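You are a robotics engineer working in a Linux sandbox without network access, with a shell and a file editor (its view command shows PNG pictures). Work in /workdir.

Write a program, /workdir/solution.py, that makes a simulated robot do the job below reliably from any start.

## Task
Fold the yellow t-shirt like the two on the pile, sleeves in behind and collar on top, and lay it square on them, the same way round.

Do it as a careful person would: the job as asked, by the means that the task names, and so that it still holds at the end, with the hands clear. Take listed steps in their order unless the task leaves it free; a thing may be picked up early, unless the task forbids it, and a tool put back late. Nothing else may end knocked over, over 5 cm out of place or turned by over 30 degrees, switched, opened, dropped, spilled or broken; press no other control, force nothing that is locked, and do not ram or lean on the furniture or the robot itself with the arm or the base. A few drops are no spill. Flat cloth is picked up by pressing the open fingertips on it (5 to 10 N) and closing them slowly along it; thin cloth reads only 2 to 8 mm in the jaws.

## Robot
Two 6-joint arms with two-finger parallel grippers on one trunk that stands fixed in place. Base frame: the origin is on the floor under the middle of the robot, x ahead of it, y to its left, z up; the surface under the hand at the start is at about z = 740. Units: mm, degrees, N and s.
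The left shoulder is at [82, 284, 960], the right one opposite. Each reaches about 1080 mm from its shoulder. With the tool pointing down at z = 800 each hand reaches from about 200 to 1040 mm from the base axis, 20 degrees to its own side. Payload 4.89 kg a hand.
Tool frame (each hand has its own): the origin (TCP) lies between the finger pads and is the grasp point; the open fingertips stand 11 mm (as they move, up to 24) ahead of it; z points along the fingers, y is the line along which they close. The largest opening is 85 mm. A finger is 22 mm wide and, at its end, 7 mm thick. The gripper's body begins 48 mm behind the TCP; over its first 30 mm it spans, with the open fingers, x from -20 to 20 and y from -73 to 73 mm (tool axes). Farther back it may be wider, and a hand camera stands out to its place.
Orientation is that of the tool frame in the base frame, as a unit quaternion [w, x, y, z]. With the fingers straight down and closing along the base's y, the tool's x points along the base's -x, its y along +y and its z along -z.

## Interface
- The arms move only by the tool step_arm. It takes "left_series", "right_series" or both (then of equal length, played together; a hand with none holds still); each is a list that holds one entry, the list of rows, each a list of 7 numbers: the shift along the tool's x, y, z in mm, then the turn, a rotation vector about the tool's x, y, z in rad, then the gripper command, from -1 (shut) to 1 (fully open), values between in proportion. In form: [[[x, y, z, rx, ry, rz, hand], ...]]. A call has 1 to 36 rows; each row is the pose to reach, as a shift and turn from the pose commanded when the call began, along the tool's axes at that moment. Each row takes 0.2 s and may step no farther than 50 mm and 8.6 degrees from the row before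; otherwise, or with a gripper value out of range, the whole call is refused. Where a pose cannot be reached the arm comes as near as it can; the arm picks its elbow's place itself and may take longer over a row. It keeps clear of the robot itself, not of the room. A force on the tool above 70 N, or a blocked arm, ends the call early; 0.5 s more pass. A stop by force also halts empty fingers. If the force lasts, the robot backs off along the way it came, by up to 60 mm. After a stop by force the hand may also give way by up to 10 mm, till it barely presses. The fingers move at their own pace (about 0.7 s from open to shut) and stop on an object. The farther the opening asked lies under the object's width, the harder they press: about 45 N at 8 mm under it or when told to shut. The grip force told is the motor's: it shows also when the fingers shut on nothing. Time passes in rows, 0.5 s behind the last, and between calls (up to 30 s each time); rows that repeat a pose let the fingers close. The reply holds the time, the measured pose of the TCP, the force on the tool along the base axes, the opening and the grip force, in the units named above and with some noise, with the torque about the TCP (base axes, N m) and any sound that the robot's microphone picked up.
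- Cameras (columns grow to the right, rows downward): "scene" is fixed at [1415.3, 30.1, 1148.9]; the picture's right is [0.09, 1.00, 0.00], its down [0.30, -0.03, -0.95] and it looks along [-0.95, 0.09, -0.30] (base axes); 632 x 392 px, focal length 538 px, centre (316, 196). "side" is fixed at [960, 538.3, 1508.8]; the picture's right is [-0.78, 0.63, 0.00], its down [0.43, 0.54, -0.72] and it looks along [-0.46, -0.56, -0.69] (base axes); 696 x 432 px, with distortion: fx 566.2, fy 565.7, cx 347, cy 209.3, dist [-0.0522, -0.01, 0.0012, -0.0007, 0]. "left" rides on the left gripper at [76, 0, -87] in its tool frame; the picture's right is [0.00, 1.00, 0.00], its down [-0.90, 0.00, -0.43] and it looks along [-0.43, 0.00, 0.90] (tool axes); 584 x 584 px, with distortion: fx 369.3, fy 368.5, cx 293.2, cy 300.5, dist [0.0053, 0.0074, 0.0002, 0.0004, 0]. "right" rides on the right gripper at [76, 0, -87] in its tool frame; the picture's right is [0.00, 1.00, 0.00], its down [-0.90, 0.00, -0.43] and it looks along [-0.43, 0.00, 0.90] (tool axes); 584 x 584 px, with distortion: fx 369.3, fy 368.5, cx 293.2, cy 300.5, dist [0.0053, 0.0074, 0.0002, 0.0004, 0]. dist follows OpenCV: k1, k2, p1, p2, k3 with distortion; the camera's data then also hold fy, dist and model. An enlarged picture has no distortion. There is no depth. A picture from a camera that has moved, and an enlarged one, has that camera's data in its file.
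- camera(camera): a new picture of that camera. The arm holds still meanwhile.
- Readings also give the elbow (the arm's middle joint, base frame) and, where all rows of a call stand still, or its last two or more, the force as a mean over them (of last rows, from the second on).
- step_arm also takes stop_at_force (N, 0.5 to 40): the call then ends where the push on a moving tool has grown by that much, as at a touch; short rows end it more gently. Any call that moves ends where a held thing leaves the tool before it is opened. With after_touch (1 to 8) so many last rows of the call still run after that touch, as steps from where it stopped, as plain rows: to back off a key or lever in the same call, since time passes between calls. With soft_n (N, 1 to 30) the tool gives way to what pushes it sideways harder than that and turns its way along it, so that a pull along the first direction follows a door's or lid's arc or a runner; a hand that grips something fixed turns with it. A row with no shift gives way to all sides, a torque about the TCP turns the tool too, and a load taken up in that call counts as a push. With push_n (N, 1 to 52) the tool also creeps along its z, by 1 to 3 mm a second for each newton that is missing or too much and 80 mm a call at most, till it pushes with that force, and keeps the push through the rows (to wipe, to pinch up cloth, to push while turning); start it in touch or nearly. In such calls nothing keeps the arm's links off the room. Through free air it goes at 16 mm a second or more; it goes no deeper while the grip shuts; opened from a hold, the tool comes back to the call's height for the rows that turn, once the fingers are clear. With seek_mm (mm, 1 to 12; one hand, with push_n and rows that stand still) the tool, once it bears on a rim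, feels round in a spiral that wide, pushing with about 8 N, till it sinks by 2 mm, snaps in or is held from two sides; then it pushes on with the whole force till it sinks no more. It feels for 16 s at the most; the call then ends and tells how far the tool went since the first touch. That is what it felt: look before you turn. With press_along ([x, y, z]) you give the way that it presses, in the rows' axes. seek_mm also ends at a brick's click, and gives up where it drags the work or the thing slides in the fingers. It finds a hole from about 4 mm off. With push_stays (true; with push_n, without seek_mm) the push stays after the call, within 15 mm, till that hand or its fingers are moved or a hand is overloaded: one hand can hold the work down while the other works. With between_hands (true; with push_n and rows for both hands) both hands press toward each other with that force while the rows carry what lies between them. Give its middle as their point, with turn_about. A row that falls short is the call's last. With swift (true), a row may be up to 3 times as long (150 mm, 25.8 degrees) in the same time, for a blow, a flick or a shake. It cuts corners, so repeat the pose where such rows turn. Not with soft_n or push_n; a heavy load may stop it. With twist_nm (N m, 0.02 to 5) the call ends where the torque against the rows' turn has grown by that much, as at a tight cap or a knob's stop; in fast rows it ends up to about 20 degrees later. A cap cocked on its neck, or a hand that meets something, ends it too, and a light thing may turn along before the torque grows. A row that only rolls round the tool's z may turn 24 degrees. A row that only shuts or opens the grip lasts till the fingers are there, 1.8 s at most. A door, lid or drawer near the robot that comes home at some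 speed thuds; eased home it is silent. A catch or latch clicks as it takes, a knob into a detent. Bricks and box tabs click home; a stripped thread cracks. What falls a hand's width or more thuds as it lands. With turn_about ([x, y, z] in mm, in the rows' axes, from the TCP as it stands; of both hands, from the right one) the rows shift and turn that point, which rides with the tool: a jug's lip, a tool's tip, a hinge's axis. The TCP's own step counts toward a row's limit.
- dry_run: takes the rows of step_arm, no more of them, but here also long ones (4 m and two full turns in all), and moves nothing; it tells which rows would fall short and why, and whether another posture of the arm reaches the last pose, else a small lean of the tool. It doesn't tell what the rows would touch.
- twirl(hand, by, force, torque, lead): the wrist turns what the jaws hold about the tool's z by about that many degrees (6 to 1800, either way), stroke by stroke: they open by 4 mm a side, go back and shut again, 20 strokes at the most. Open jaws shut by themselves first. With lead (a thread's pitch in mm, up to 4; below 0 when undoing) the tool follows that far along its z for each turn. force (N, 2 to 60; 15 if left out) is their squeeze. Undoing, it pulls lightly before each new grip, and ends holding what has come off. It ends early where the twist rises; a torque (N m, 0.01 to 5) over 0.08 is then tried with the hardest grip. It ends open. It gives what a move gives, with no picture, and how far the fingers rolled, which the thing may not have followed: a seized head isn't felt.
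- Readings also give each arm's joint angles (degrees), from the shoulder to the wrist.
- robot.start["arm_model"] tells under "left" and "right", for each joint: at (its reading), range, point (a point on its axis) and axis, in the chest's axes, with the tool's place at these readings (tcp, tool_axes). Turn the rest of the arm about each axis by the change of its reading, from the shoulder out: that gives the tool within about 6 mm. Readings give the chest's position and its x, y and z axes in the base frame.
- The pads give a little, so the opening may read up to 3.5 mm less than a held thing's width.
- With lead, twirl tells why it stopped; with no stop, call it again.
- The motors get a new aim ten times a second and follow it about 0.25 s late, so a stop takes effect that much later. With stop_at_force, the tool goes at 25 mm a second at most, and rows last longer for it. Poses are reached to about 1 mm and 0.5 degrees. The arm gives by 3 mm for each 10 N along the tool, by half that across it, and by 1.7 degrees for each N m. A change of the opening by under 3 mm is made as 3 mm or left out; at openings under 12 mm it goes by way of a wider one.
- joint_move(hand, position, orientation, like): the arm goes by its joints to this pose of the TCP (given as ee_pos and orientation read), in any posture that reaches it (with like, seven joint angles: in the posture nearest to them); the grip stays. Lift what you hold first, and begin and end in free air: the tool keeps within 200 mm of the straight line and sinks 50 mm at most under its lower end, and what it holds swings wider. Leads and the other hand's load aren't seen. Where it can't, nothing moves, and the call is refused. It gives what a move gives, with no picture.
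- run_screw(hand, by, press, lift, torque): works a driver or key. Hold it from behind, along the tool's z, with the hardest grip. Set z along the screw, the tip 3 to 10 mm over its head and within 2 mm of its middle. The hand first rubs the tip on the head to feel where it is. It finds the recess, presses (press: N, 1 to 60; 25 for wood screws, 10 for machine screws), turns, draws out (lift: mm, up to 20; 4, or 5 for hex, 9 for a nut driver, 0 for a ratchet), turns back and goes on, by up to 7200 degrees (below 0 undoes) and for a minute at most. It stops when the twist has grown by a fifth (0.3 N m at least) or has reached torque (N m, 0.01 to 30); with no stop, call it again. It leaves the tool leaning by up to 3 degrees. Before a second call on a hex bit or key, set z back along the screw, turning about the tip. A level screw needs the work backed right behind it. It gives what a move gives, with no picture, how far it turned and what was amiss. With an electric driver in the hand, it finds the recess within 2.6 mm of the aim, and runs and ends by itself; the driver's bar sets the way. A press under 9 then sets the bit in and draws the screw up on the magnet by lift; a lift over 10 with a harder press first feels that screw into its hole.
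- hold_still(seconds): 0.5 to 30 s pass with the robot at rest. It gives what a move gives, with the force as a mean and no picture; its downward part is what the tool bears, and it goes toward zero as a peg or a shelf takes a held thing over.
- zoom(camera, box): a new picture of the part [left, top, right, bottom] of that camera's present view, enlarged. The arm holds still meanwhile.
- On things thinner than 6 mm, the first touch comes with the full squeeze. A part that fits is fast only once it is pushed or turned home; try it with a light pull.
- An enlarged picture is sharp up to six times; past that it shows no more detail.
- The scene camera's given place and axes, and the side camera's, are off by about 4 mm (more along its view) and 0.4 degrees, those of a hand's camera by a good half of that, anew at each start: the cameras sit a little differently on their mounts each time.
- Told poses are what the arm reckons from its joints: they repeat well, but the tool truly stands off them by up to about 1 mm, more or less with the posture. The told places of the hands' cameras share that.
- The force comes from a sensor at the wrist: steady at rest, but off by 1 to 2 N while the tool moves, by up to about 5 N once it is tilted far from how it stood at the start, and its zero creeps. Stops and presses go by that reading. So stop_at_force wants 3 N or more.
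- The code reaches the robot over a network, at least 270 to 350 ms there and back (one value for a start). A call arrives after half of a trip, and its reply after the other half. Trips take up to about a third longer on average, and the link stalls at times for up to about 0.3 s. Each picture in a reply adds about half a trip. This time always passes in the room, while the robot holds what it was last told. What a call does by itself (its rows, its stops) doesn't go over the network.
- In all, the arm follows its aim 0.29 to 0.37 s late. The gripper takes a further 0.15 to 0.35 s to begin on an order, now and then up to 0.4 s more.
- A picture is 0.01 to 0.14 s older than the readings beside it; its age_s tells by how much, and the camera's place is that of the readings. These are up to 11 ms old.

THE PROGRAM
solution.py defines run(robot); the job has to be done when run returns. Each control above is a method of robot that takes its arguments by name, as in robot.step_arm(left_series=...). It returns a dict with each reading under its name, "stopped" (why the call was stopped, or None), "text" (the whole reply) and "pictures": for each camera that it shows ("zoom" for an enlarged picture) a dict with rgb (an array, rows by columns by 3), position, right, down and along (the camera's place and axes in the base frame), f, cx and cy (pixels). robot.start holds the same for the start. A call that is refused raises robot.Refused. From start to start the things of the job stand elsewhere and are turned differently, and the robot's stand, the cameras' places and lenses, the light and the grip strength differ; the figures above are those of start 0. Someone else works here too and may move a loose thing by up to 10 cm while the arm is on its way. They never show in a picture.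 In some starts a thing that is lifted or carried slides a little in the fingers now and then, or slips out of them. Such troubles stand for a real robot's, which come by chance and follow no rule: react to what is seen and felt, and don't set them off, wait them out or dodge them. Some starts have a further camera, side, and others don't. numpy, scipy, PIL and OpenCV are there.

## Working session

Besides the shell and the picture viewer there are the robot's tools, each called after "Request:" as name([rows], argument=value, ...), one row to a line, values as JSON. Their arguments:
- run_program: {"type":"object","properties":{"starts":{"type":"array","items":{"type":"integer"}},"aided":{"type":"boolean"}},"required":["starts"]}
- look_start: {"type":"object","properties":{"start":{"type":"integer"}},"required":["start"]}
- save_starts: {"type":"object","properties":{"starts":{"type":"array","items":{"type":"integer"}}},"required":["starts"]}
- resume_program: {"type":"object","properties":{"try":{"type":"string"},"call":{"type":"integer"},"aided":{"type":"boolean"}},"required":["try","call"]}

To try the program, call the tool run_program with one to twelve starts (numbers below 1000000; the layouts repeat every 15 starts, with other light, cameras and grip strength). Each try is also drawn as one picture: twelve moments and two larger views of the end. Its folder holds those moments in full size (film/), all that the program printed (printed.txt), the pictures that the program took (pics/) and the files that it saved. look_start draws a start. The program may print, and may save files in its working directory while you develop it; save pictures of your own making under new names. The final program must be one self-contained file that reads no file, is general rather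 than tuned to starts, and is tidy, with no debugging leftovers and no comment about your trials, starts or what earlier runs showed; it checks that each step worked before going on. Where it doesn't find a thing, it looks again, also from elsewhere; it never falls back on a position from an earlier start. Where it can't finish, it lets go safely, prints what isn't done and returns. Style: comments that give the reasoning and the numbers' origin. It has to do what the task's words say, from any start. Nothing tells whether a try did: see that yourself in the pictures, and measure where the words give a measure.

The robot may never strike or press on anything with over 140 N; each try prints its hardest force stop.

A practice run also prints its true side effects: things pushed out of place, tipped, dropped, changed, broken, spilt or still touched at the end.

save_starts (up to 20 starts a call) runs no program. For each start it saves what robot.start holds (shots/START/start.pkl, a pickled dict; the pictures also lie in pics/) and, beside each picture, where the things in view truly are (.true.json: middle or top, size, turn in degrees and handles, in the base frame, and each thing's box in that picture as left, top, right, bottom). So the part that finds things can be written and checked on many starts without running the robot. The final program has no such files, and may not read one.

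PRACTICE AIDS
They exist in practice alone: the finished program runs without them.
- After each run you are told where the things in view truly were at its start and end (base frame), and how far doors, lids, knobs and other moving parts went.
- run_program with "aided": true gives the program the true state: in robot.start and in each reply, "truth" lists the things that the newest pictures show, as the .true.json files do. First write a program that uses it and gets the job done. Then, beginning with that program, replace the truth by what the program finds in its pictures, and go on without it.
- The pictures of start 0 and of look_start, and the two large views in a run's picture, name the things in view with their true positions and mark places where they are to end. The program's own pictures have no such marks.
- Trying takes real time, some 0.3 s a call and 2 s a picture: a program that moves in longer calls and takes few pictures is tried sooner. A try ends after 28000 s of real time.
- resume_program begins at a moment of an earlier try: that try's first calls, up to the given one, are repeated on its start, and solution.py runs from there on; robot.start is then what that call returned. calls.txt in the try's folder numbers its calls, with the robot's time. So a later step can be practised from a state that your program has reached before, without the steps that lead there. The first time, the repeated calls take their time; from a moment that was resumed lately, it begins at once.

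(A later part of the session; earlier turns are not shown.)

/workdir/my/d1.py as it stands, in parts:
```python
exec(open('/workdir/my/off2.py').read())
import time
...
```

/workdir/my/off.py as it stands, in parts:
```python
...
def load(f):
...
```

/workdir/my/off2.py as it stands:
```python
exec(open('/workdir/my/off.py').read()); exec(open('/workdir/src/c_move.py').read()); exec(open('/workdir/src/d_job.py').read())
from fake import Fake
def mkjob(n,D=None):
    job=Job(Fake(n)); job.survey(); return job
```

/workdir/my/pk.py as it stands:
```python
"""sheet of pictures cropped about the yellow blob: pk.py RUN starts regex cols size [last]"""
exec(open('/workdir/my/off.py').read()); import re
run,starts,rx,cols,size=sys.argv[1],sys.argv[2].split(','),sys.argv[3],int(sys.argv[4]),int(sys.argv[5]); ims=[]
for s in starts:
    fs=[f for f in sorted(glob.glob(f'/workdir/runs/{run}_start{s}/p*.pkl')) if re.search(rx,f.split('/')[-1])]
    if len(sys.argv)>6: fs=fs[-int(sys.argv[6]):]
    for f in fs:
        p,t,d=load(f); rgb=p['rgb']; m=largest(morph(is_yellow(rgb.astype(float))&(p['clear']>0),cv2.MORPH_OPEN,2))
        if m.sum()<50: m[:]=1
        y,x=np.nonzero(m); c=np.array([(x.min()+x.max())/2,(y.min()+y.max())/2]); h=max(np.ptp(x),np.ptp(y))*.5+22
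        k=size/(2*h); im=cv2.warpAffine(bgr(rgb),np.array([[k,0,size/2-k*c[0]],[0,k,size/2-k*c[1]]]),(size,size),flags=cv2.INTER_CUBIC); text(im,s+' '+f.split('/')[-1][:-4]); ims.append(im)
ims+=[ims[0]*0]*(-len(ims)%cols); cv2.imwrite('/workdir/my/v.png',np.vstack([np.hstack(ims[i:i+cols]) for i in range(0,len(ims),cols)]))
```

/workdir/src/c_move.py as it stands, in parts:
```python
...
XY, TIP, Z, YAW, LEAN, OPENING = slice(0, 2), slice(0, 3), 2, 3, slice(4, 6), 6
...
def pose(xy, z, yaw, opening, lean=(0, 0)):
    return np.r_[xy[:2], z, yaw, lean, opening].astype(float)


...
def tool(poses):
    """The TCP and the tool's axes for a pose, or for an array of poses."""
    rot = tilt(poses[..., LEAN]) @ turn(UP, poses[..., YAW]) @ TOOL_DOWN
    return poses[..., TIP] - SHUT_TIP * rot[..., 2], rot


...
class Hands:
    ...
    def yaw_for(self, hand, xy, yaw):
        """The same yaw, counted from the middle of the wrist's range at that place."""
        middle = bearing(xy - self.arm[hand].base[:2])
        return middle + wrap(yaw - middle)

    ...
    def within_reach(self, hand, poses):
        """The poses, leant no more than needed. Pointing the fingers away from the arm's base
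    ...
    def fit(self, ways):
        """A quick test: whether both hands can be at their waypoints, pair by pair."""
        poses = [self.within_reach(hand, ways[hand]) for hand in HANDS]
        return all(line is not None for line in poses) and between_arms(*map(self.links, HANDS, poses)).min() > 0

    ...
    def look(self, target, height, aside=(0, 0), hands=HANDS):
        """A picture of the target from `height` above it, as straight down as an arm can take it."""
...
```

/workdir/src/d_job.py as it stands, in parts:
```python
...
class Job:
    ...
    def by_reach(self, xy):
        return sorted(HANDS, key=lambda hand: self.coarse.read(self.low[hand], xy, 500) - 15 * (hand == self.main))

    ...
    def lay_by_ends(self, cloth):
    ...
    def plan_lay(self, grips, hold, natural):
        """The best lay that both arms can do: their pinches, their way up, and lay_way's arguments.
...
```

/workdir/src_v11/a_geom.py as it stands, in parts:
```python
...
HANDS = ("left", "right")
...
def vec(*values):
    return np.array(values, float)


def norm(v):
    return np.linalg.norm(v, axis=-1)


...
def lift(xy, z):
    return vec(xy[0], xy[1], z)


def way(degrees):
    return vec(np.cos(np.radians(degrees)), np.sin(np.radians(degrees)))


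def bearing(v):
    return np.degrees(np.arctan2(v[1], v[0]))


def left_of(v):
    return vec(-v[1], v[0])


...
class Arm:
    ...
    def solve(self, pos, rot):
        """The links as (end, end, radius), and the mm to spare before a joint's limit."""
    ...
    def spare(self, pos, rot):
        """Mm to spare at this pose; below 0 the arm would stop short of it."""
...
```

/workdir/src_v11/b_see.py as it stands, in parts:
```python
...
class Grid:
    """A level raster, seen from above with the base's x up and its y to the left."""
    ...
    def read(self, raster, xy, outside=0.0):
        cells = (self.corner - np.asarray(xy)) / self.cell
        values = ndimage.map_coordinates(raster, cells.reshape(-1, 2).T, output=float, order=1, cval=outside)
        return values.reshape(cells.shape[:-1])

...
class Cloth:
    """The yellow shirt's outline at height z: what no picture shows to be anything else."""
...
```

View /workdir/my/v.png

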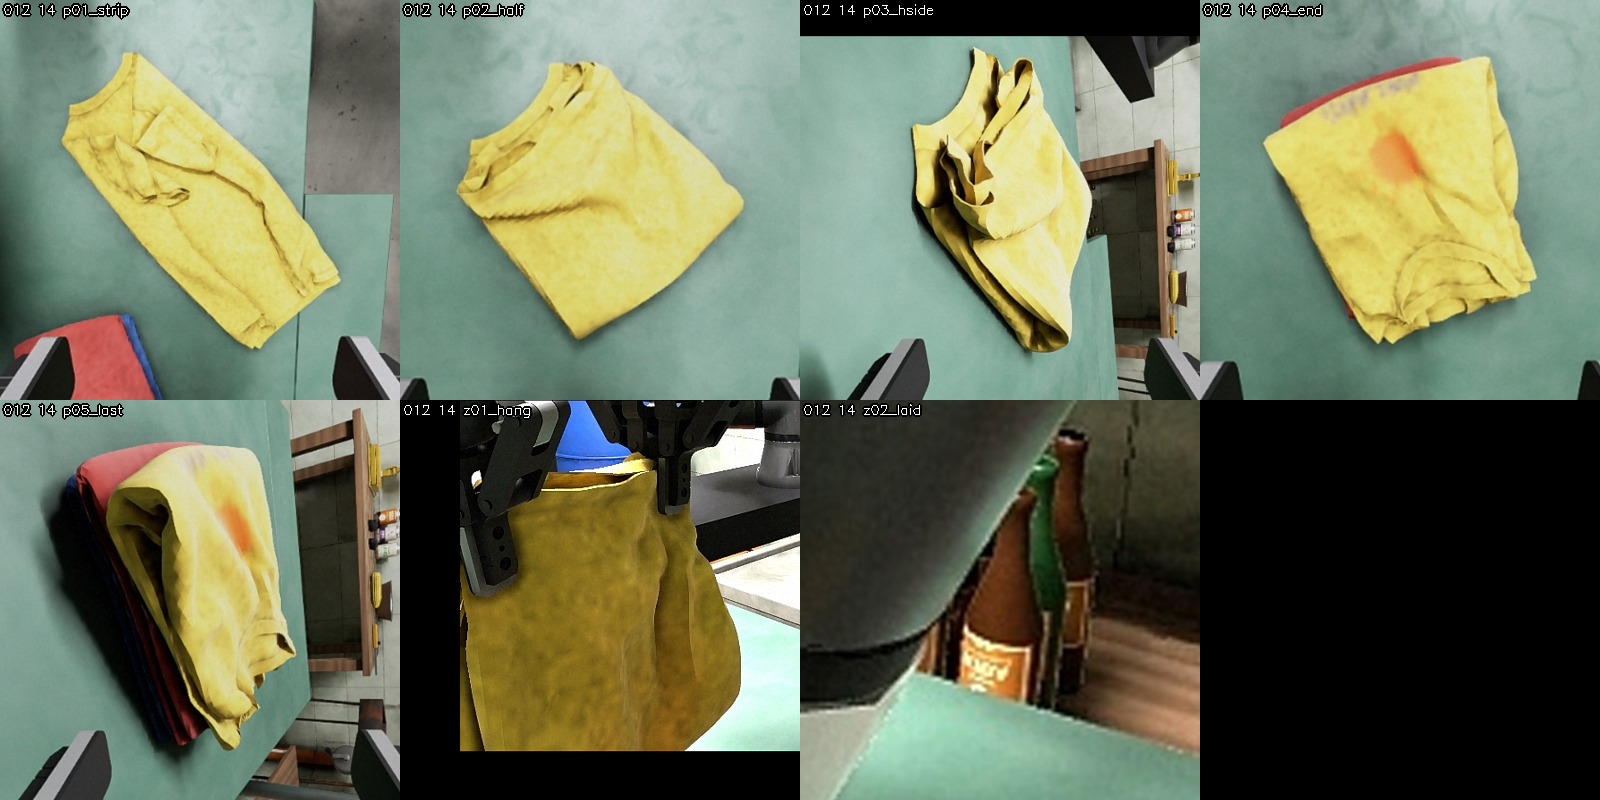

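View /workdir/runs/012_start14/film.png

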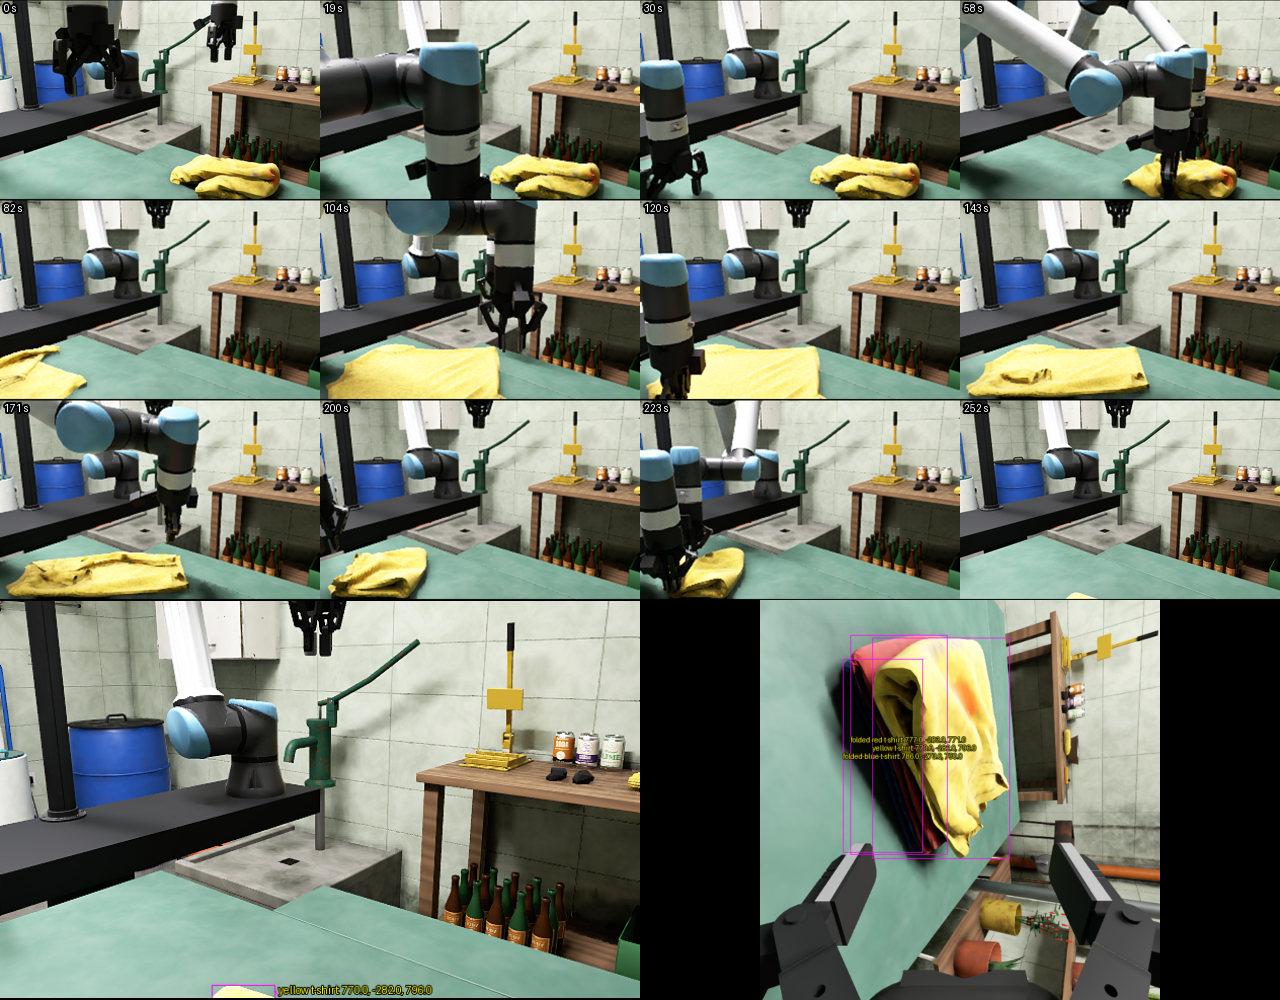

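```bash
cd /workdir && python - <<'E'
exec(open('my/off.py').read())
p,t,d=load('runs/012_start14/p04_end.pkl'); print(t); print(d['pile'])
E
```

```text
{'name': 'yellow t-shirt', 'centre': [770.0, -282.0, 796.0], 'corners': [[659.0, -219.0, 801.0], [722.0, -402.0, 800.0], [906.0, -312.0, 785.0], [856.0, -169.0, 788.0]], 'top_z': 823.0, 'own_corners': [[850.0, -203.0, 798.0], [886.0, -278.0, 798.0], [758.0, -334.0, 792.0], [780.0, -233.0, 798.0]], 'lies_open': 0.27, 'neck': [859.0, -240.0, 793.0]}
{'name': 'folded red t-shirt', 'centre': [777.0, -283.0, 771.0], 'size': [189.0, 229.0, 21.0], 'yaw': -72.0, 'tilt': 0, 'foot_top_z': [761.0, 782.0]}
```

```bash
cd /workdir && for s in 13 12; do echo "== $s"; grep -nE "^(lay|MISHAP|flat|t=.*(l3|l2[0-9]|force|left the))" runs/011_start$s/log.txt | cut -c1-215 | head -24; done
```

```text
== 13
11:t=19.5 #13 real=3 | l2 [746, 58, 791] F=[-0.1, 0.0, 0.3] w=85.2 stopped in row 2 (left hand): the force on the tool changed by as much as was asked; the c
12:t=21.1 #14 real=3 | l3 [746, 58, 911] F=[0.0, -0.5, -0.3] w=85.2 
16:t=30.5 #19 real=3 | l2 [481, 56, 750] F=[-0.3, 0.5, 1.6] w=85.2 stopped in row 2 (left hand): the force on the tool changed by as much as was asked; the c
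17:t=32.1 #20 real=2 | l3 [480, 56, 870] F=[0.4, 0.1, 0.0] w=85.2 
25:lay None
26:lay ([330.0, -260.0], 190, (180, 0), 7)
27:t=62.5 #30 real=189 | l27 [791, 364, 767] F=[0.1, -1.1, 8.3] w=8.8 | r27 [583, 282, 766] F=[1.7, -1.4, 8.4] w=7.2 
29:t=70.0 #32 real=37 | l9 [654, -68, 1103] F=[-2.0, -0.7, -1.5] w=8.0 | r9 [698, -328, 1103] F=[-1.2, 1.1, -0.7] w=6.5 stopped in row 3 (right hand): the force on the tool changed by as much as was asked; the 
30:t=71.9 #33 real=43 | l19 [559, -49, 1038] F=[-1.5, 0.6, -1.2] w=8.0 | r19 [617, -382, 1039] F=[-1.0, -0.3, -1.1] w=0.0 stopped in row 5 (right hand): the held thing left the tool; the commanded pose is now the
31:MISHAP stopped in row 5 (right hand): the held thing left the tool; the commanded pose is now the measured one
34:t=85.3 #36 real=96 | l25 [424, -41, 779] F=[0.2, -1.5, 3.4] w=7.5 
43:lay ([330.0, -260.0], 190, (0, 0), 7)
44:t=117.5 #48 real=103 | l32 [428, -50, 763] F=[0.9, -0.2, 1.6] w=9.5 | r32 [520, -299, 766] F=[3.1, 0.4, -6.3] w=3.2 
46:t=123.0 #50 real=41 | l8 [650, -52, 1103] F=[-1.5, -0.8, -1.2] w=9.5 | r8 [701, -345, 1103] F=[-1.3, 1.1, -0.4] w=3.2 stopped in row 3 (right hand): the force on the tool changed by as much as was asked; the 
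55:lay ([330.0, -260.0], 190, (0, 0), 7)
56:t=154.2 #62 real=46 | l31 [354, -122, 766] F=[-0.1, 0.7, 3.0] w=6.0 | r31 [352, -450, 765] F=[0.1, -0.5, 0.1] w=3.5 stopped in row 28 (right hand): the force on the tool passed its limit at 70 N (the readin
57:MISHAP stopped in row 28 (right hand): the force on the tool passed its limit at 70 N (the readings are from after the stop); the commanded pose is now the measured one
67:lay ([330.0, -260.0], 190, (0, 0), 7)
68:t=186.2 #75 real=38 | l34 [422, -154, 766] F=[0.1, -0.4, 2.5] w=11.5 | r34 [351, -448, 766] F=[-0.2, 0.1, 1.5] w=10.5 stopped in row 30 (right hand): the force on the tool passed its limit at 70 N (the readin
69:MISHAP stopped in row 30 (right hand): the force on the tool passed its limit at 70 N (the readings are from after the stop); the commanded pose is now the measured one
79:lay ([330.0, -260.0], 190, (0, 0), 7)
80:t=224.2 #88 real=94 | l31 [363, -110, 765] F=[0.1, 0.4, 0.7] w=15.2 | r31 [354, -448, 765] F=[-1.2, 1.1, 0.1] w=4.0 stopped in row 28 (right hand): the force on the tool passed its limit at 70 N (the readin
81:MISHAP stopped in row 28 (right hand): the force on the tool passed its limit at 70 N (the readings are from after the stop); the commanded pose is now the measured one
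91:lay ([330.0, -260.0], 190, (0, 0), 7)
== 12
11:t=19.2 #13 real=3 | r2 [804, -428, 792] F=[-0.5, 0.0, 0.2] w=85.2 stopped in row 2 (right hand): the force on the tool changed by as much as was asked; the 
16:t=30.5 #19 real=3 | r2 [480, -426, 751] F=[0.5, 0.0, 1.8] w=85.2 stopped in row 2 (right hand): the force on the tool changed by as much as was asked; the 
25:lay ([320.0, -350.0], 180, (0, 0), 9)
26:t=56.2 #30 real=96 | l35 [844, -58, 769] F=[0.2, 0.1, 8.3] w=9.9 | r35 [661, -175, 766] F=[1.9, -0.4, 9.1] w=8.4 
28:t=62.2 #32 real=34 | l9 [670, -223, 1104] F=[1.1, 2.0, -1.1] w=9.3 | r9 [671, -476, 1104] F=[-0.3, 1.6, 1.4] w=7.8 stopped in row 3 (left hand): the force on the tool changed by as much as was asked; the c
29:t=64.3 #33 real=41 | l21 [640, -133, 1082] F=[1.0, 2.8, -1.0] w=8.4 | r21 [641, -568, 1081] F=[0.1, 0.6, 1.0] w=0.0 stopped in row 5 (right hand): the held thing left the tool; the commanded pose is now the
30:MISHAP stopped in row 5 (right hand): the held thing left the tool; the commanded pose is now the measured one
33:t=78.8 #36 real=102 | l36 [412, -246, 845] F=[-0.1, 0.3, 0.1] w=7.8 
43:lay ([320.0, -350.0], 180, (180, 0), 9)
44:t=113.5 #49 real=86 | l27 [520, -251, 765] F=[-0.1, -1.7, 3.1] w=6.5 | r27 [400, -387, 764] F=[0.8, -0.1, 5.7] w=4.7 
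48:t=128.5 #53 real=21 | l3 [670, -91, 1105] F=[1.6, 0.3, -0.7] w=4.7 | r3 [671, -610, 1101] F=[-0.2, 2.3, 0.8] w=4.3 stopped in row 3 (right hand): the force on the tool changed by as much as was asked; the 
57:lay ([320.0, -350.0], 180, (0, 0), 9)
58:t=163.6 #65 real=107 | l27 [308, -177, 768] F=[0.1, 0.7, 3.8] w=7.8 | r27 [298, -610, 764] F=[-0.7, 0.6, 0.6] w=4.7 stopped in row 24 (right hand): the force on the tool passed its limit at 70 N (the readin
59:MISHAP stopped in row 24 (right hand): the force on the tool passed its limit at 70 N (the readings are from after the stop); the commanded pose is now the measured one
69:lay ([320.0, -350.0], 180, (0, 0), 9)
70:t=209.6 #78 real=176 | l34 [308, -169, 765] F=[2.3, 0.7, 5.1] w=6.8 | r34 [502, -466, 767] F=[-2.1, -0.6, 7.2] w=4.7 
73:t=217.6 #81 real=17 | l2 [669, -124, 1103] F=[1.5, 0.3, -0.9] w=4.0 | r2 [671, -575, 1104] F=[-0.1, 3.1, 0.6] w=4.3 stopped in row 2 (right hand): the force on the tool changed by as much as was asked; the 
78:flat? False 1.0 306.6 100.4 295.0
79:lay ([640.0, -340.0], 5, (0, 0), 25)
80:t=240.3 #87 real=30 | l28 [535, -191, 767] F=[0.6, 0.0, 12.1] w=2.5 | r28 [573, -470, 766] F=[1.1, 1.3, 8.5] w=1.9 
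83:t=247.3 #90 real=9 | l2 [198, -220, 1182] F=[-1.7, -3.6, 1.5] w=2.5 | r2 [225, -535, 1183] F=[-0.1, 0.7, 0.9] w=1.9 stopped in row 2 (right hand): the force on the tool changed by as much as was asked; the 
84:t=254.2 #91 real=31 | l22 [652, -180, 892] F=[-0.3, 0.2, 0.3] w=28.5 | r22 [679, -495, 892] F=[-0.1, 0.1, 0.7] w=27.9 
88:flat? True 0.7 315.4 141.0 428.0
91:MISHAP a pinch missed the cloth
```

```bash
cd /workdir && for s in 0 7 9 12 13; do ls runs/011_start$s/*.pkl | sed 's#.*/##;s/.pkl//' | tr '\n' ' ' | cut -c1-300; echo; done; rm -f my/v.png; python my/pk.py 011 0,7,9,12,13 '(07|10|13|16|19|22)_o' 6 260
```

```text
p01_s p02_s p03_s p04_s p05_s p06_s p07_o p08_o p09_o p10_o p11_o p12_o p13_o p14_o p15_o p16_o p17_o p18_fLv1n0 p19_fLv1n0 p20_fLv1n1 p21_fRv2n0 p22_fRv2n1 p23_fpress p24_half p25_half p26_side 

p01_s p02_s p03_s p04_s p05_s p06_s p07_o p08_o p09_o p10_o p11_o p12_o p13_o p14_o p15_fLv6n0 p16_fLv6n1 p17_fRv5n0 p18_fRv5n1 p19_fRv5n2 p20_fRv5n2 p21_half p22_half p23_side p24_end p25_last 

p01_s p02_s p03_s p04_s p05_s p06_s p07_o p08_o p09_o p10_o p11_o p12_o p13_o p14_o p15_o p16_o p17_o p18_o p19_o p20_o p21_o p22_o p23_o p24_o p25_o p26_o p27_o p28_o p29_o p30_o 

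p01_s p02_s p03_s p04_s p05_s p06_s p07_o p08_o p09_o p10_o p11_o p12_o p13_o p14_o p15_o p16_o p17_o p18_o p19_o p20_o p21_fLv4n0 p22_fLv4n0 p23_fLv4n1 p24_fLv4n2 

p01_s p02_s p03_s p04_s p05_s p06_s p07_o p08_o p09_o p10_o p11_o p12_o p13_o p14_o p15_o p16_o p17_o p18_o p19_o p20_o p21_o p22_o p23_o p24_o p25_o p26_o p27_o 
```

View /workdir/my/v.png

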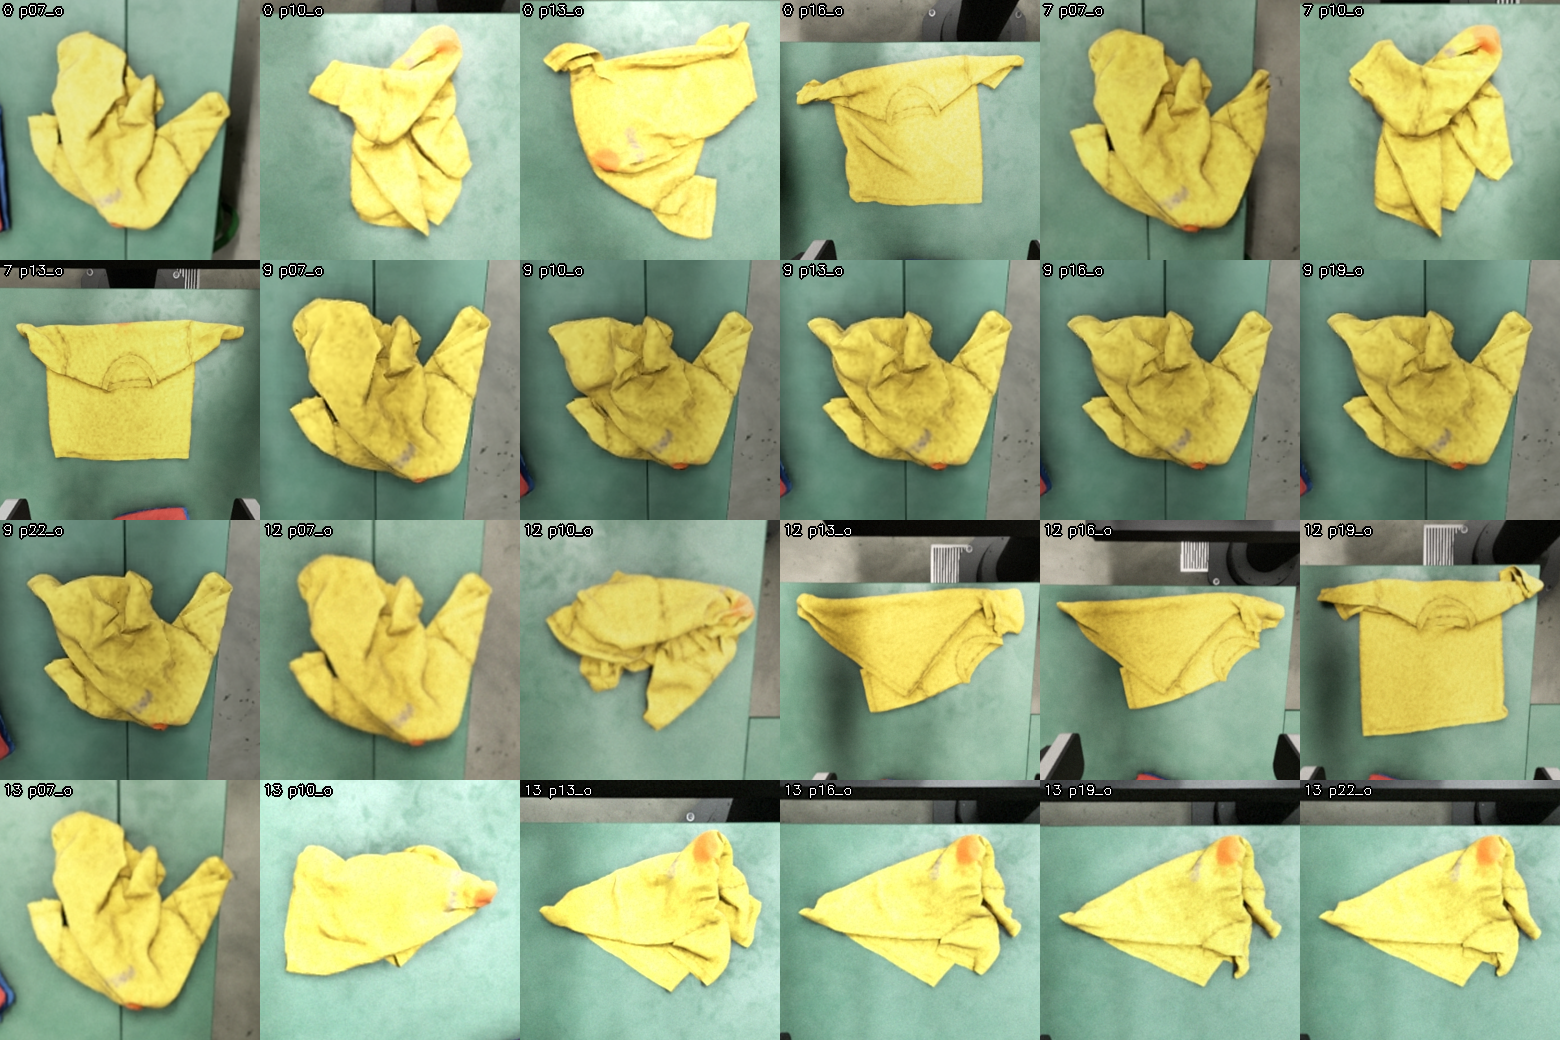

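```bash
cd /workdir && sed -n '61,63p' runs/011_start13/calls.txt | cut -c1-300; sed -n '1,4p' runs/011_start13/printed.txt | cut -c1-300; cat my/d2.py; grep -nE "^(lay|MISHAP|flat|t=.*(l3[0-9]|l2[0-9]|left the|changed))" runs/011_start0/log.txt | cut -c1-170 | sed -n 3,14p;  grep -nE "^(lay|MISHAP|flat|t=.*(l3[0-9]|l2[0-9]|left the|changed))" runs/011_start7/log.txt | cut -c1-170 | sed -n 4,10p
```

```text
61 145.6 s camera
62 154.2 s step_arm
63 156.8 s step_arm
exec(open('/workdir/my/d1.py').read().split("if __name__")[0])
def replay(n,verbose=False):
    job=mkjob(n); D=f'/workdir/runs/007_start{n}/'; fs=sorted(glob.glob(D+'p*_o.pkl')); P=[load(f)[0] for f in fs]
    H=job.hands; look=H.look
    def cl(p):
        c=Cloth(Grid(p['position'][:2],450,2.),[p],745); c=Cloth(Grid(c.centre,400,2.),[p],745); c.picture=p; return c
    def lay_out(grips,hold,natural=None):
        t=time.time(); r=all(map(job.can_pinch,grips)) and job.plan_lay(grips,hold,natural)
        print(n,'hem' if natural is not None else 'ends',[(g.xy.round().tolist()) for g in grips],'->',r and (r[2].tolist(),r[3],round(job.cost),r[4],[round(r[1][h][-1][YAW]-r[0][h][-1][YAW]) for h in HANDS],[round(norm(r[0][h][-1][LEAN])) for h in HANDS]),'%.1fs'%(time.time()-t)); return bool(r)
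    job.lay_out=lay_out; job.drag=lambda e:print('drag')
    c=cl(P[0]); job.shirt_at=c.centre; look(lift(c.centre,740),620,hands=job.by_reach(c.centre)); it=iter(P[1:3]); H.look=lambda *a,**k:next(it); job.lay_by_ends(c); H.look=look
    for p in P[3:]:
        c=cl(p); hem=find_hem(c,1.35*180,1.95*180)
        if hem and not job.is_flat(c,hem):
            job.shirt_at=c.centre; look(lift(c.centre,740),620,hands=job.by_reach(c.centre)); job.lay_by_hem(c,hem); break
if __name__=='__main__':
    for n in map(int,sys.argv[1].split(',')): replay(n,len(sys.argv)>2)
25:lay ([340.0, -200.0], 190, (0, 0), 6)
26:t=59.2 #30 real=208 | l36 [896, 92, 768] F=[-1.1, -1.4, 7.4] w=8.2 | r36 [785, -18, 768] F=[-0.8, 1.6, 8.7] w=5.9 
28:t=65.5 #32 real=39 | l12 [668, -44, 1105] F=[-0.8, -2.3, -2.7] w=7.6 | r12 [703, -234, 1104] F=[0.5, 0.7, -3.5] w=5.6 stopped in row 3 (right hand): the force on the t
37:lay ([340.0, -200.0], 190, (0, 0), 6)
38:t=107.8 #44 real=241 | l36 [501, -140, 770] F=[1.3, 1.2, 12.6] w=6.3 | r36 [337, -266, 764] F=[2.2, -2.1, 5.5] w=7.3 
41:t=116.4 #47 real=45 | l10 [662, -5, 1106] F=[-0.5, -3.8, -3.3] w=5.0 | r10 [709, -273, 1103] F=[0.2, 2.4, -2.6] w=6.9 stopped in row 4 (left hand): the force on the to
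50:lay ([340.0, -200.0], 190, (0, 0), 6)
51:t=153.2 #59 real=110 | l33 [608, -93, 766] F=[0.5, 1.0, 7.4] w=6.9 | r33 [332, -304, 765] F=[0.7, -0.7, 3.0] w=7.3 
54:t=161.7 #62 real=21 | l2 [645, 87, 1104] F=[-0.2, -4.7, -2.8] w=4.3 | r2 [725, -366, 1103] F=[-0.4, 3.5, -3.4] w=6.3 stopped in row 2 (left hand): the force on the too
59:flat? False 1.1 304.2 100.0 298.0
60:lay ([680.0, -380.0], 5, (0, 0), 5)
61:t=183.8 #68 real=37 | l27 [566, -87, 766] F=[1.2, 0.0, 4.7] w=2.3 | r27 [565, -341, 768] F=[3.5, -0.1, 10.8] w=2.3 
26:t=54.9 #30 real=102 | l27 [824, 397, 768] F=[2.0, -0.1, 10.4] w=8.7 | r27 [726, 264, 768] F=[0.0, -0.1, 4.3] w=3.6 
28:t=61.1 #32 real=53 | l12 [640, 106, 1103] F=[2.9, -2.8, -0.1] w=8.1 | r12 [640, -86, 1104] F=[-0.4, 1.7, -1.5] w=3.6 stopped in row 3 (left hand): the force on the too
37:lay ([290.0, 10.0], 180, (0, 0), 5)
38:t=98.1 #44 real=136 | l31 [396, 117, 765] F=[2.0, 0.3, 5.1] w=6.4 | r31 [279, -51, 767] F=[0.0, 1.7, 8.4] w=6.4 
40:t=108.3 #46 real=61 | l10 [641, 222, 1103] F=[2.9, -2.9, -0.4] w=5.9 | r10 [641, -203, 1103] F=[-1.0, 1.1, -0.8] w=5.6 stopped in row 10 (left hand): the force on the 
45:flat? False 0.7 317.9 101.7 288.0
46:lay ([620.0, -100.0], 0, (0, 0), 7)
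```

```bash
cd /workdir && for s in 2 3 4 5 8 10 14; do echo "== $s"; grep -A5 -m1 -E "^lay \(" runs/011_start$s/log.txt | cut -c1-150 | sed 's/stopped in row/STOP/;s/: the force.*//' | grep -vE "^pic|^lay" | head -4; done; ls runs/011_start12/film
```

```text
== 2
t=61.8 #30 real=225 | l21 [625, 18, 764] F=[0.4, 0.1, 2.9] w=4.8 | r21 [717, -172, 766] F=[-0.9, 1.9, 8.9] w=6.4 
t=66.0 #31 real=67 | l15 [634, -277, 1105] F=[-0.5, 0.5, -0.2] w=4.4 | r15 [598, -486, 1103] F=[0.3, 1.2, 0.1] w=5.6 
t=71.6 #32 real=72 | l10 [653, -169, 1105] F=[-1.0, -1.7, 0.3] w=4.4 | r10 [580, -594, 1102] F=[0.8, 2.8, 0.0] w=5.6 STOP 10 (left hand): th
t=77.2 #33 real=64 | l20 [282, -105, 894] F=[0.0, -0.3, -0.4] w=28.4 | r20 [211, -527, 894] F=[-0.6, -0.1, -1.0] w=27.6 
== 3
t=57.1 #30 real=163 | l22 [747, -93, 764] F=[0.2, 1.8, 4.2] w=5.5 | r22 [868, -266, 767] F=[-1.6, 1.9, 8.0] w=7.0 
t=61.9 #31 real=85 | l15 [680, -302, 1103] F=[-0.1, 0.4, 0.8] w=5.5 | r15 [682, -515, 1104] F=[-1.2, -0.4, 0.5] w=6.2 
t=68.1 #32 real=74 | l10 [681, -192, 1103] F=[-0.3, -0.4, 0.9] w=5.5 | r10 [682, -627, 1103] F=[-0.6, 0.6, 0.8] w=6.2 
t=70.1 #33 real=24 | l2 [680, -174, 1103] F=[-0.1, -2.0, 1.2] w=5.5 | r2 [682, -644, 1103] F=[-1.1, 2.0, 0.7] w=6.2 STOP 2 (left hand): the 
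== 4
t=63.1 #30 real=254 | l27 [706, -123, 764] F=[0.2, -0.3, 3.5] w=5.7 | r27 [817, -309, 766] F=[-0.3, 0.7, 6.1] w=6.0 
t=67.8 #31 real=81 | l15 [680, -299, 1103] F=[0.3, 0.9, 1.2] w=5.7 | r15 [680, -518, 1105] F=[0.5, 0.7, -0.2] w=4.4 
t=73.1 #32 real=69 | l10 [682, -192, 1104] F=[0.6, -1.8, 1.2] w=5.7 | r10 [680, -627, 1105] F=[0.5, 3.0, -0.5] w=4.4 
t=74.8 #33 real=18 | l2 [682, -183, 1104] F=[0.4, -2.8, 0.9] w=5.7 | r2 [680, -635, 1104] F=[0.6, 4.0, -0.8] w=4.4 STOP 2 (right hand): the 
== 5
t=64.5 #30 real=224 | l20 [625, 126, 764] F=[0.9, 0.0, 3.0] w=4.8 | r20 [715, -67, 767] F=[-0.3, 2.5, 8.9] w=6.9 
t=68.3 #31 real=98 | l14 [646, -164, 1106] F=[0.9, -0.5, 0.5] w=4.3 | r14 [684, -375, 1104] F=[0.6, -0.9, -0.6] w=6.4 
t=73.8 #32 real=143 | l10 [628, -55, 1105] F=[1.1, -2.2, 0.2] w=4.3 | r10 [703, -483, 1103] F=[0.6, -0.1, -0.4] w=6.4 
t=75.6 #33 real=20 | l2 [625, -42, 1105] F=[1.1, -3.1, 0.2] w=4.3 | r2 [707, -496, 1104] F=[0.3, 0.8, -0.4] w=6.4 STOP 2 (right hand): the f
== 8
t=56.2 #30 real=84 | l27 [736, -94, 764] F=[0.8, -0.1, 2.7] w=4.4 | r27 [881, -252, 766] F=[-1.4, 0.3, 5.8] w=4.8 
t=60.4 #31 real=86 | l15 [661, -273, 1105] F=[0.8, 0.2, -1.2] w=4.4 | r15 [661, -488, 1104] F=[-0.2, -0.6, -0.5] w=4.4 
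t=65.8 #32 real=100 | l10 [661, -164, 1104] F=[0.8, -2.4, -0.4] w=4.4 | r10 [661, -597, 1104] F=[-0.1, 1.4, -1.1] w=4.4 
t=67.5 #33 real=27 | l2 [661, -153, 1105] F=[0.6, -2.8, -1.0] w=4.4 | r2 [662, -606, 1104] F=[-0.3, 2.7, -0.7] w=4.4 STOP 2 (right hand): th
== 10
t=58.1 #30 real=175 | l21 [667, 94, 765] F=[-0.7, -0.2, 5.0] w=3.6 | r21 [754, -68, 766] F=[-1.3, 1.2, 8.8] w=7.2 
t=62.0 #31 real=92 | l13 [643, -170, 1103] F=[-0.4, 0.0, -0.8] w=3.6 | r13 [609, -352, 1104] F=[1.1, -0.1, 1.9] w=6.8 
t=68.0 #32 real=89 | l11 [664, -47, 1104] F=[-0.9, -2.1, -0.6] w=3.6 | r11 [587, -474, 1104] F=[0.4, 1.5, 1.0] w=6.8 
t=69.9 #33 real=25 | l2 [666, -34, 1104] F=[-0.9, -3.5, -0.9] w=3.6 | r2 [585, -487, 1105] F=[0.5, 2.4, 0.5] w=6.8 STOP 2 (right hand): the 
== 14
t=58.1 #30 real=179 | l20 [719, 163, 765] F=[1.6, 10.6, 3.1] w=6.0 | r20 [766, -38, 767] F=[-1.3, 1.2, 10.5] w=6.5 
t=63.0 #31 real=105 | l15 [629, -168, 1105] F=[-0.8, 1.0, -0.6] w=4.4 | r15 [664, -370, 1103] F=[1.3, 0.8, -0.4] w=4.8 
t=68.8 #32 real=85 | l10 [609, -56, 1105] F=[-0.7, -0.9, -0.6] w=4.4 | r10 [684, -481, 1103] F=[0.8, 2.5, -0.2] w=4.8 STOP 10 (right hand): 
t=75.4 #33 real=81 | l20 [236, -122, 893] F=[0.0, 0.3, 0.3] w=28.4 | r20 [312, -549, 893] F=[0.2, -0.3, -0.3] w=27.5 
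00_0s.png
01_19s.png
02_37s.png
03_56s.png
04_79s.png
05_99s.png
06_134s.png
07_164s.png
08_210s.png
09_240s.png
10_289s.png
11_332s.png
```

```bash
cd /workdir && cat > my/d7.py <<'E'
exec(open('/workdir/my/off2.py').read())
def replay(run,n,k):
    job=mkjob(n); D=f'/workdir/runs/{run}_start{n}/'; P=[load(glob.glob(D+f'p{j:02d}_*.pkl')[0])[0] for j in (k,k+1,k+2)]
    H=job.hands; look=H.look
    c=Cloth(Grid(P[0]['position'][:2],450,2.),[P[0]],745); c=Cloth(Grid(c.centre,400,2.),[P[0]],745); c.picture=P[0]
    def lay_out(grips,hold,natural=None):
        r=all(map(job.can_pinch,grips)) and job.plan_lay(grips,hold,natural)
        print(n,[(g.xy.round().tolist(),round(g.opening)) for g in grips],r and {h:r[0][h][-1].round(1).tolist() for h in HANDS})
        if r:
            for h in HANDS:
                pos,rot=tool(r[0][h][-1]); L,sp=H.arm[h].solve(pos,rot); print(h,'spare',round(float(H.arm[h].spare(pos,rot))),{k:v[1].round().tolist() for k,v in L.items() if k in('upper','fore','bend','wrist','camera')})
        return bool(r)
    job.lay_out=lay_out; job.drag=lambda e:print('drag'); job.shirt_at=c.centre; look(lift(c.centre,740),620,hands=job.by_reach(c.centre)); it=iter(P[1:3]); H.look=lambda *a,**k:next(it); job.lay_by_ends(c)
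for a in sys.argv[1:]: r,n,k=a.split(':'); replay(r,int(n),int(k))
E
python my/d7.py 011:13:13 011:13:16 011:12:13 011:0:13; sed -n '52,58p' runs/011_start13/log.txt | cut -c1-330
```

```text
13 [([352.0, -121.0], 66), ([351.0, -448.0], 48)] {'left': [351.7, -121.0, 739.2, -124.6, 0.0, 0.0, 0.0], 'right': [350.5, -447.8, 740.3, 94.2, -0.4, 6.0, 0.0]}
left spare 128 {'upper': [121.0, 145.0, 1305.0], 'fore': [387.0, 42.0, 1005.0], 'bend': [286.0, -45.0, 1005.0], 'wrist': [352.0, -121.0, 1005.0], 'camera': [395.0, -58.0, 850.0]}
right spare 9 {'upper': [173.0, -338.0, 1383.0], 'fore': [192.0, -521.0, 1012.0], 'bend': [273.0, -415.0, 1012.0], 'wrist': [353.0, -476.0, 1005.0], 'camera': [357.0, -535.0, 843.0]}
13 [([361.0, -111.0], 48), ([349.0, -446.0], 48)] {'left': [361.1, -111.2, 739.2, -122.3, 0.0, 0.0, 0.0], 'right': [349.1, -446.4, 740.7, 91.2, -0.2, 8.0, 0.0]}
left spare 137 {'upper': [126.0, 148.0, 1307.0], 'fore': [393.0, 53.0, 1005.0], 'bend': [294.0, -37.0, 1005.0], 'wrist': [361.0, -111.0, 1005.0], 'camera': [402.0, -47.0, 850.0]}
right spare 8 {'upper': [173.0, -339.0, 1384.0], 'fore': [188.0, -524.0, 1013.0], 'bend': [273.0, -421.0, 1013.0], 'wrist': [350.0, -483.0, 1004.0], 'camera': [351.0, -537.0, 840.0]}
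12 [([309.0, -177.0], 66), ([299.0, -610.0], 66)] {'left': [308.9, -177.0, 739.2, -92.8, 0.0, 0.0, 0.0], 'right': [298.9, -610.2, 739.2, 64.2, 0.0, 0.0, 0.0]}
left spare 85 {'upper': [100.0, 125.0, 1292.0], 'fore': [363.0, -19.0, 1005.0], 'bend': [252.0, -95.0, 1005.0], 'wrist': [309.0, -177.0, 1005.0], 'camera': [313.0, -101.0, 850.0]}
right spare 14 {'upper': [207.0, -417.0, 1381.0], 'fore': [135.0, -577.0, 1005.0], 'bend': [256.0, -520.0, 1005.0], 'wrist': [299.0, -610.0, 1005.0], 'camera': [266.0, -679.0, 850.0]}
0 [([609.0, -93.0], 66), ([333.0, -304.0], 60)] {'left': [608.6, -93.0, 739.2, -146.5, 0.0, 0.0, 0.0], 'right': [333.1, -304.5, 739.6, 67.3, -0.8, -1.8, 0.0]}
left spare 163 {'upper': [259.0, 133.0, 1237.0], 'fore': [597.0, 74.0, 1005.0], 'bend': [525.0, -39.0, 1005.0], 'wrist': [609.0, -93.0, 1005.0], 'camera': [672.0, -51.0, 850.0]}
right spare 12 {'upper': [121.0, -288.0, 1381.0], 'fore': [232.0, -426.0, 1007.0], 'bend': [237.0, -292.0, 1007.0], 'wrist': [337.0, -296.0, 1006.0], 'camera': [305.0, -371.0, 853.0]}
pic p14_o #58 {'own_corners': [[471.0, -253.0, 742.0], [346.0, -463.0, 753.0], [460.0, -170.0, 745.0], [391.0, -117.0, 741.0]], 'neck': [324.0, -215.0, 753.0], 'top_z': 819.0, 'lies_open': 0.37}
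t=143.9 #59 real=2 | r6 [350, -392, 1079] F=[0.4, -0.2, 0.0] w=84.8 
pic p15_o #61 {'own_corners': [[471.0, -253.0, 742.0], [346.0, -463.0, 753.0], [460.0, -170.0, 745.0], [391.0, -117.0, 741.0]], 'neck': [324.0, -215.0, 753.0], 'top_z': 819.0, 'lies_open': 0.37}
lay ([330.0, -260.0], 190, (0, 0), 7)
t=154.2 #62 real=46 | l31 [354, -122, 766] F=[-0.1, 0.7, 3.0] w=6.0 | r31 [352, -450, 765] F=[0.1, -0.5, 0.1] w=3.5 stopped in row 28 (right hand): the force on the tool passed its limit at 70 N (the readin
MISHAP stopped in row 28 (right hand): the force on the tool passed its limit at 70 N (the readings are from after the stop); the commanded pose is now the measured one
t=156.8 #63 real=30 | l5 [354, -121, 913] F=[0.6, 0.0, -0.3] w=36.0 
```

```bash
cd /workdir && cat > my/d8.py <<'E'
exec(open('/workdir/my/off2.py').read())
job=mkjob(0); H=job.hands; H.ground=lambda xy:740
xs=range(220,1001,40)
for hd in(0,25,45):
    print('heading',hd,'  x=220..1000 step 40; digit = max lean/10 (vertical release at +44 and +105)')
    a=way(hd); c=left_of(a)
    for y in range(-100,-661,-40):
        row=''
        for x in xs:
            ch='.'
            for splay in(0,7,14,21,28):
                W={h:[pose(vec(x,y)+s*68*c,740+z,H.yaw_for(h,vec(x,y),bearing(-s*c)),22,-s*splay*c) for z in(8,44,105)] for h,s in zip(HANDS,(1,-1))}
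                if H.fit(W): ch=str(int(max(norm(H.within_reach(h,W[h])[:,LEAN]).max() for h in HANDS)//10)); break
            row+=ch
        print('%5d %s'%(y,row))
E
python my/d8.py
```

```text
heading 0   x=220..1000 step 40; digit = max lean/10 (vertical release at +44 and +105)
 -100 20000000000000000122
 -140 20000000000000000123
 -180 20000000000000001234
 -220 2100000000000001123.
 -260 .100000000000011235.
 -300 .21000000000011234..
 -340 ..100000000011224...
 -380 ...0000000011224....
 -420 ...000000011234.....
 -460 ....0000111234......
 -500 ....001112234.......
 -540 ....2112233.........
 -580 ....22233...........
 -620 .....33.............
 -660 ....................
heading 25   x=220..1000 step 40; digit = max lean/10 (vertical release at +44 and +105)
 -100 .0000000000000000012
 -140 .0000000000000000112
 -180 .0000000000000001123
 -220 .0000000000000001234
 -260 ..00000000000001223.
 -300 ...000000000001123..
 -340 ...00000000001123...
 -380 ....000000001123....
 -420 ....00000011223.....
 -460 .....000011223......
 -500 ......0112234.......
 -540 ......12223.........
 -580 ......2234..........
 -620 ......34............
 -660 ....................
heading 45   x=220..1000 step 40; digit = max lean/10 (vertical release at +44 and +105)
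 -100 ..000000000000000012
 -140 ..000000000000000112
 -180 ..000000000000000123
 -220 ..000000000000001224
 -260 ..00000000000001123.
 -300 ...000000000001123..
 -340 ....0000000001123...
 -380 .....10000001123....
 -420 ......111001223.....
 -460 ......11111223......
 -500 ......2112234.......
 -540 .......2223.........
 -580 ........34..........
 -620 ....................
 -660 ....................
```

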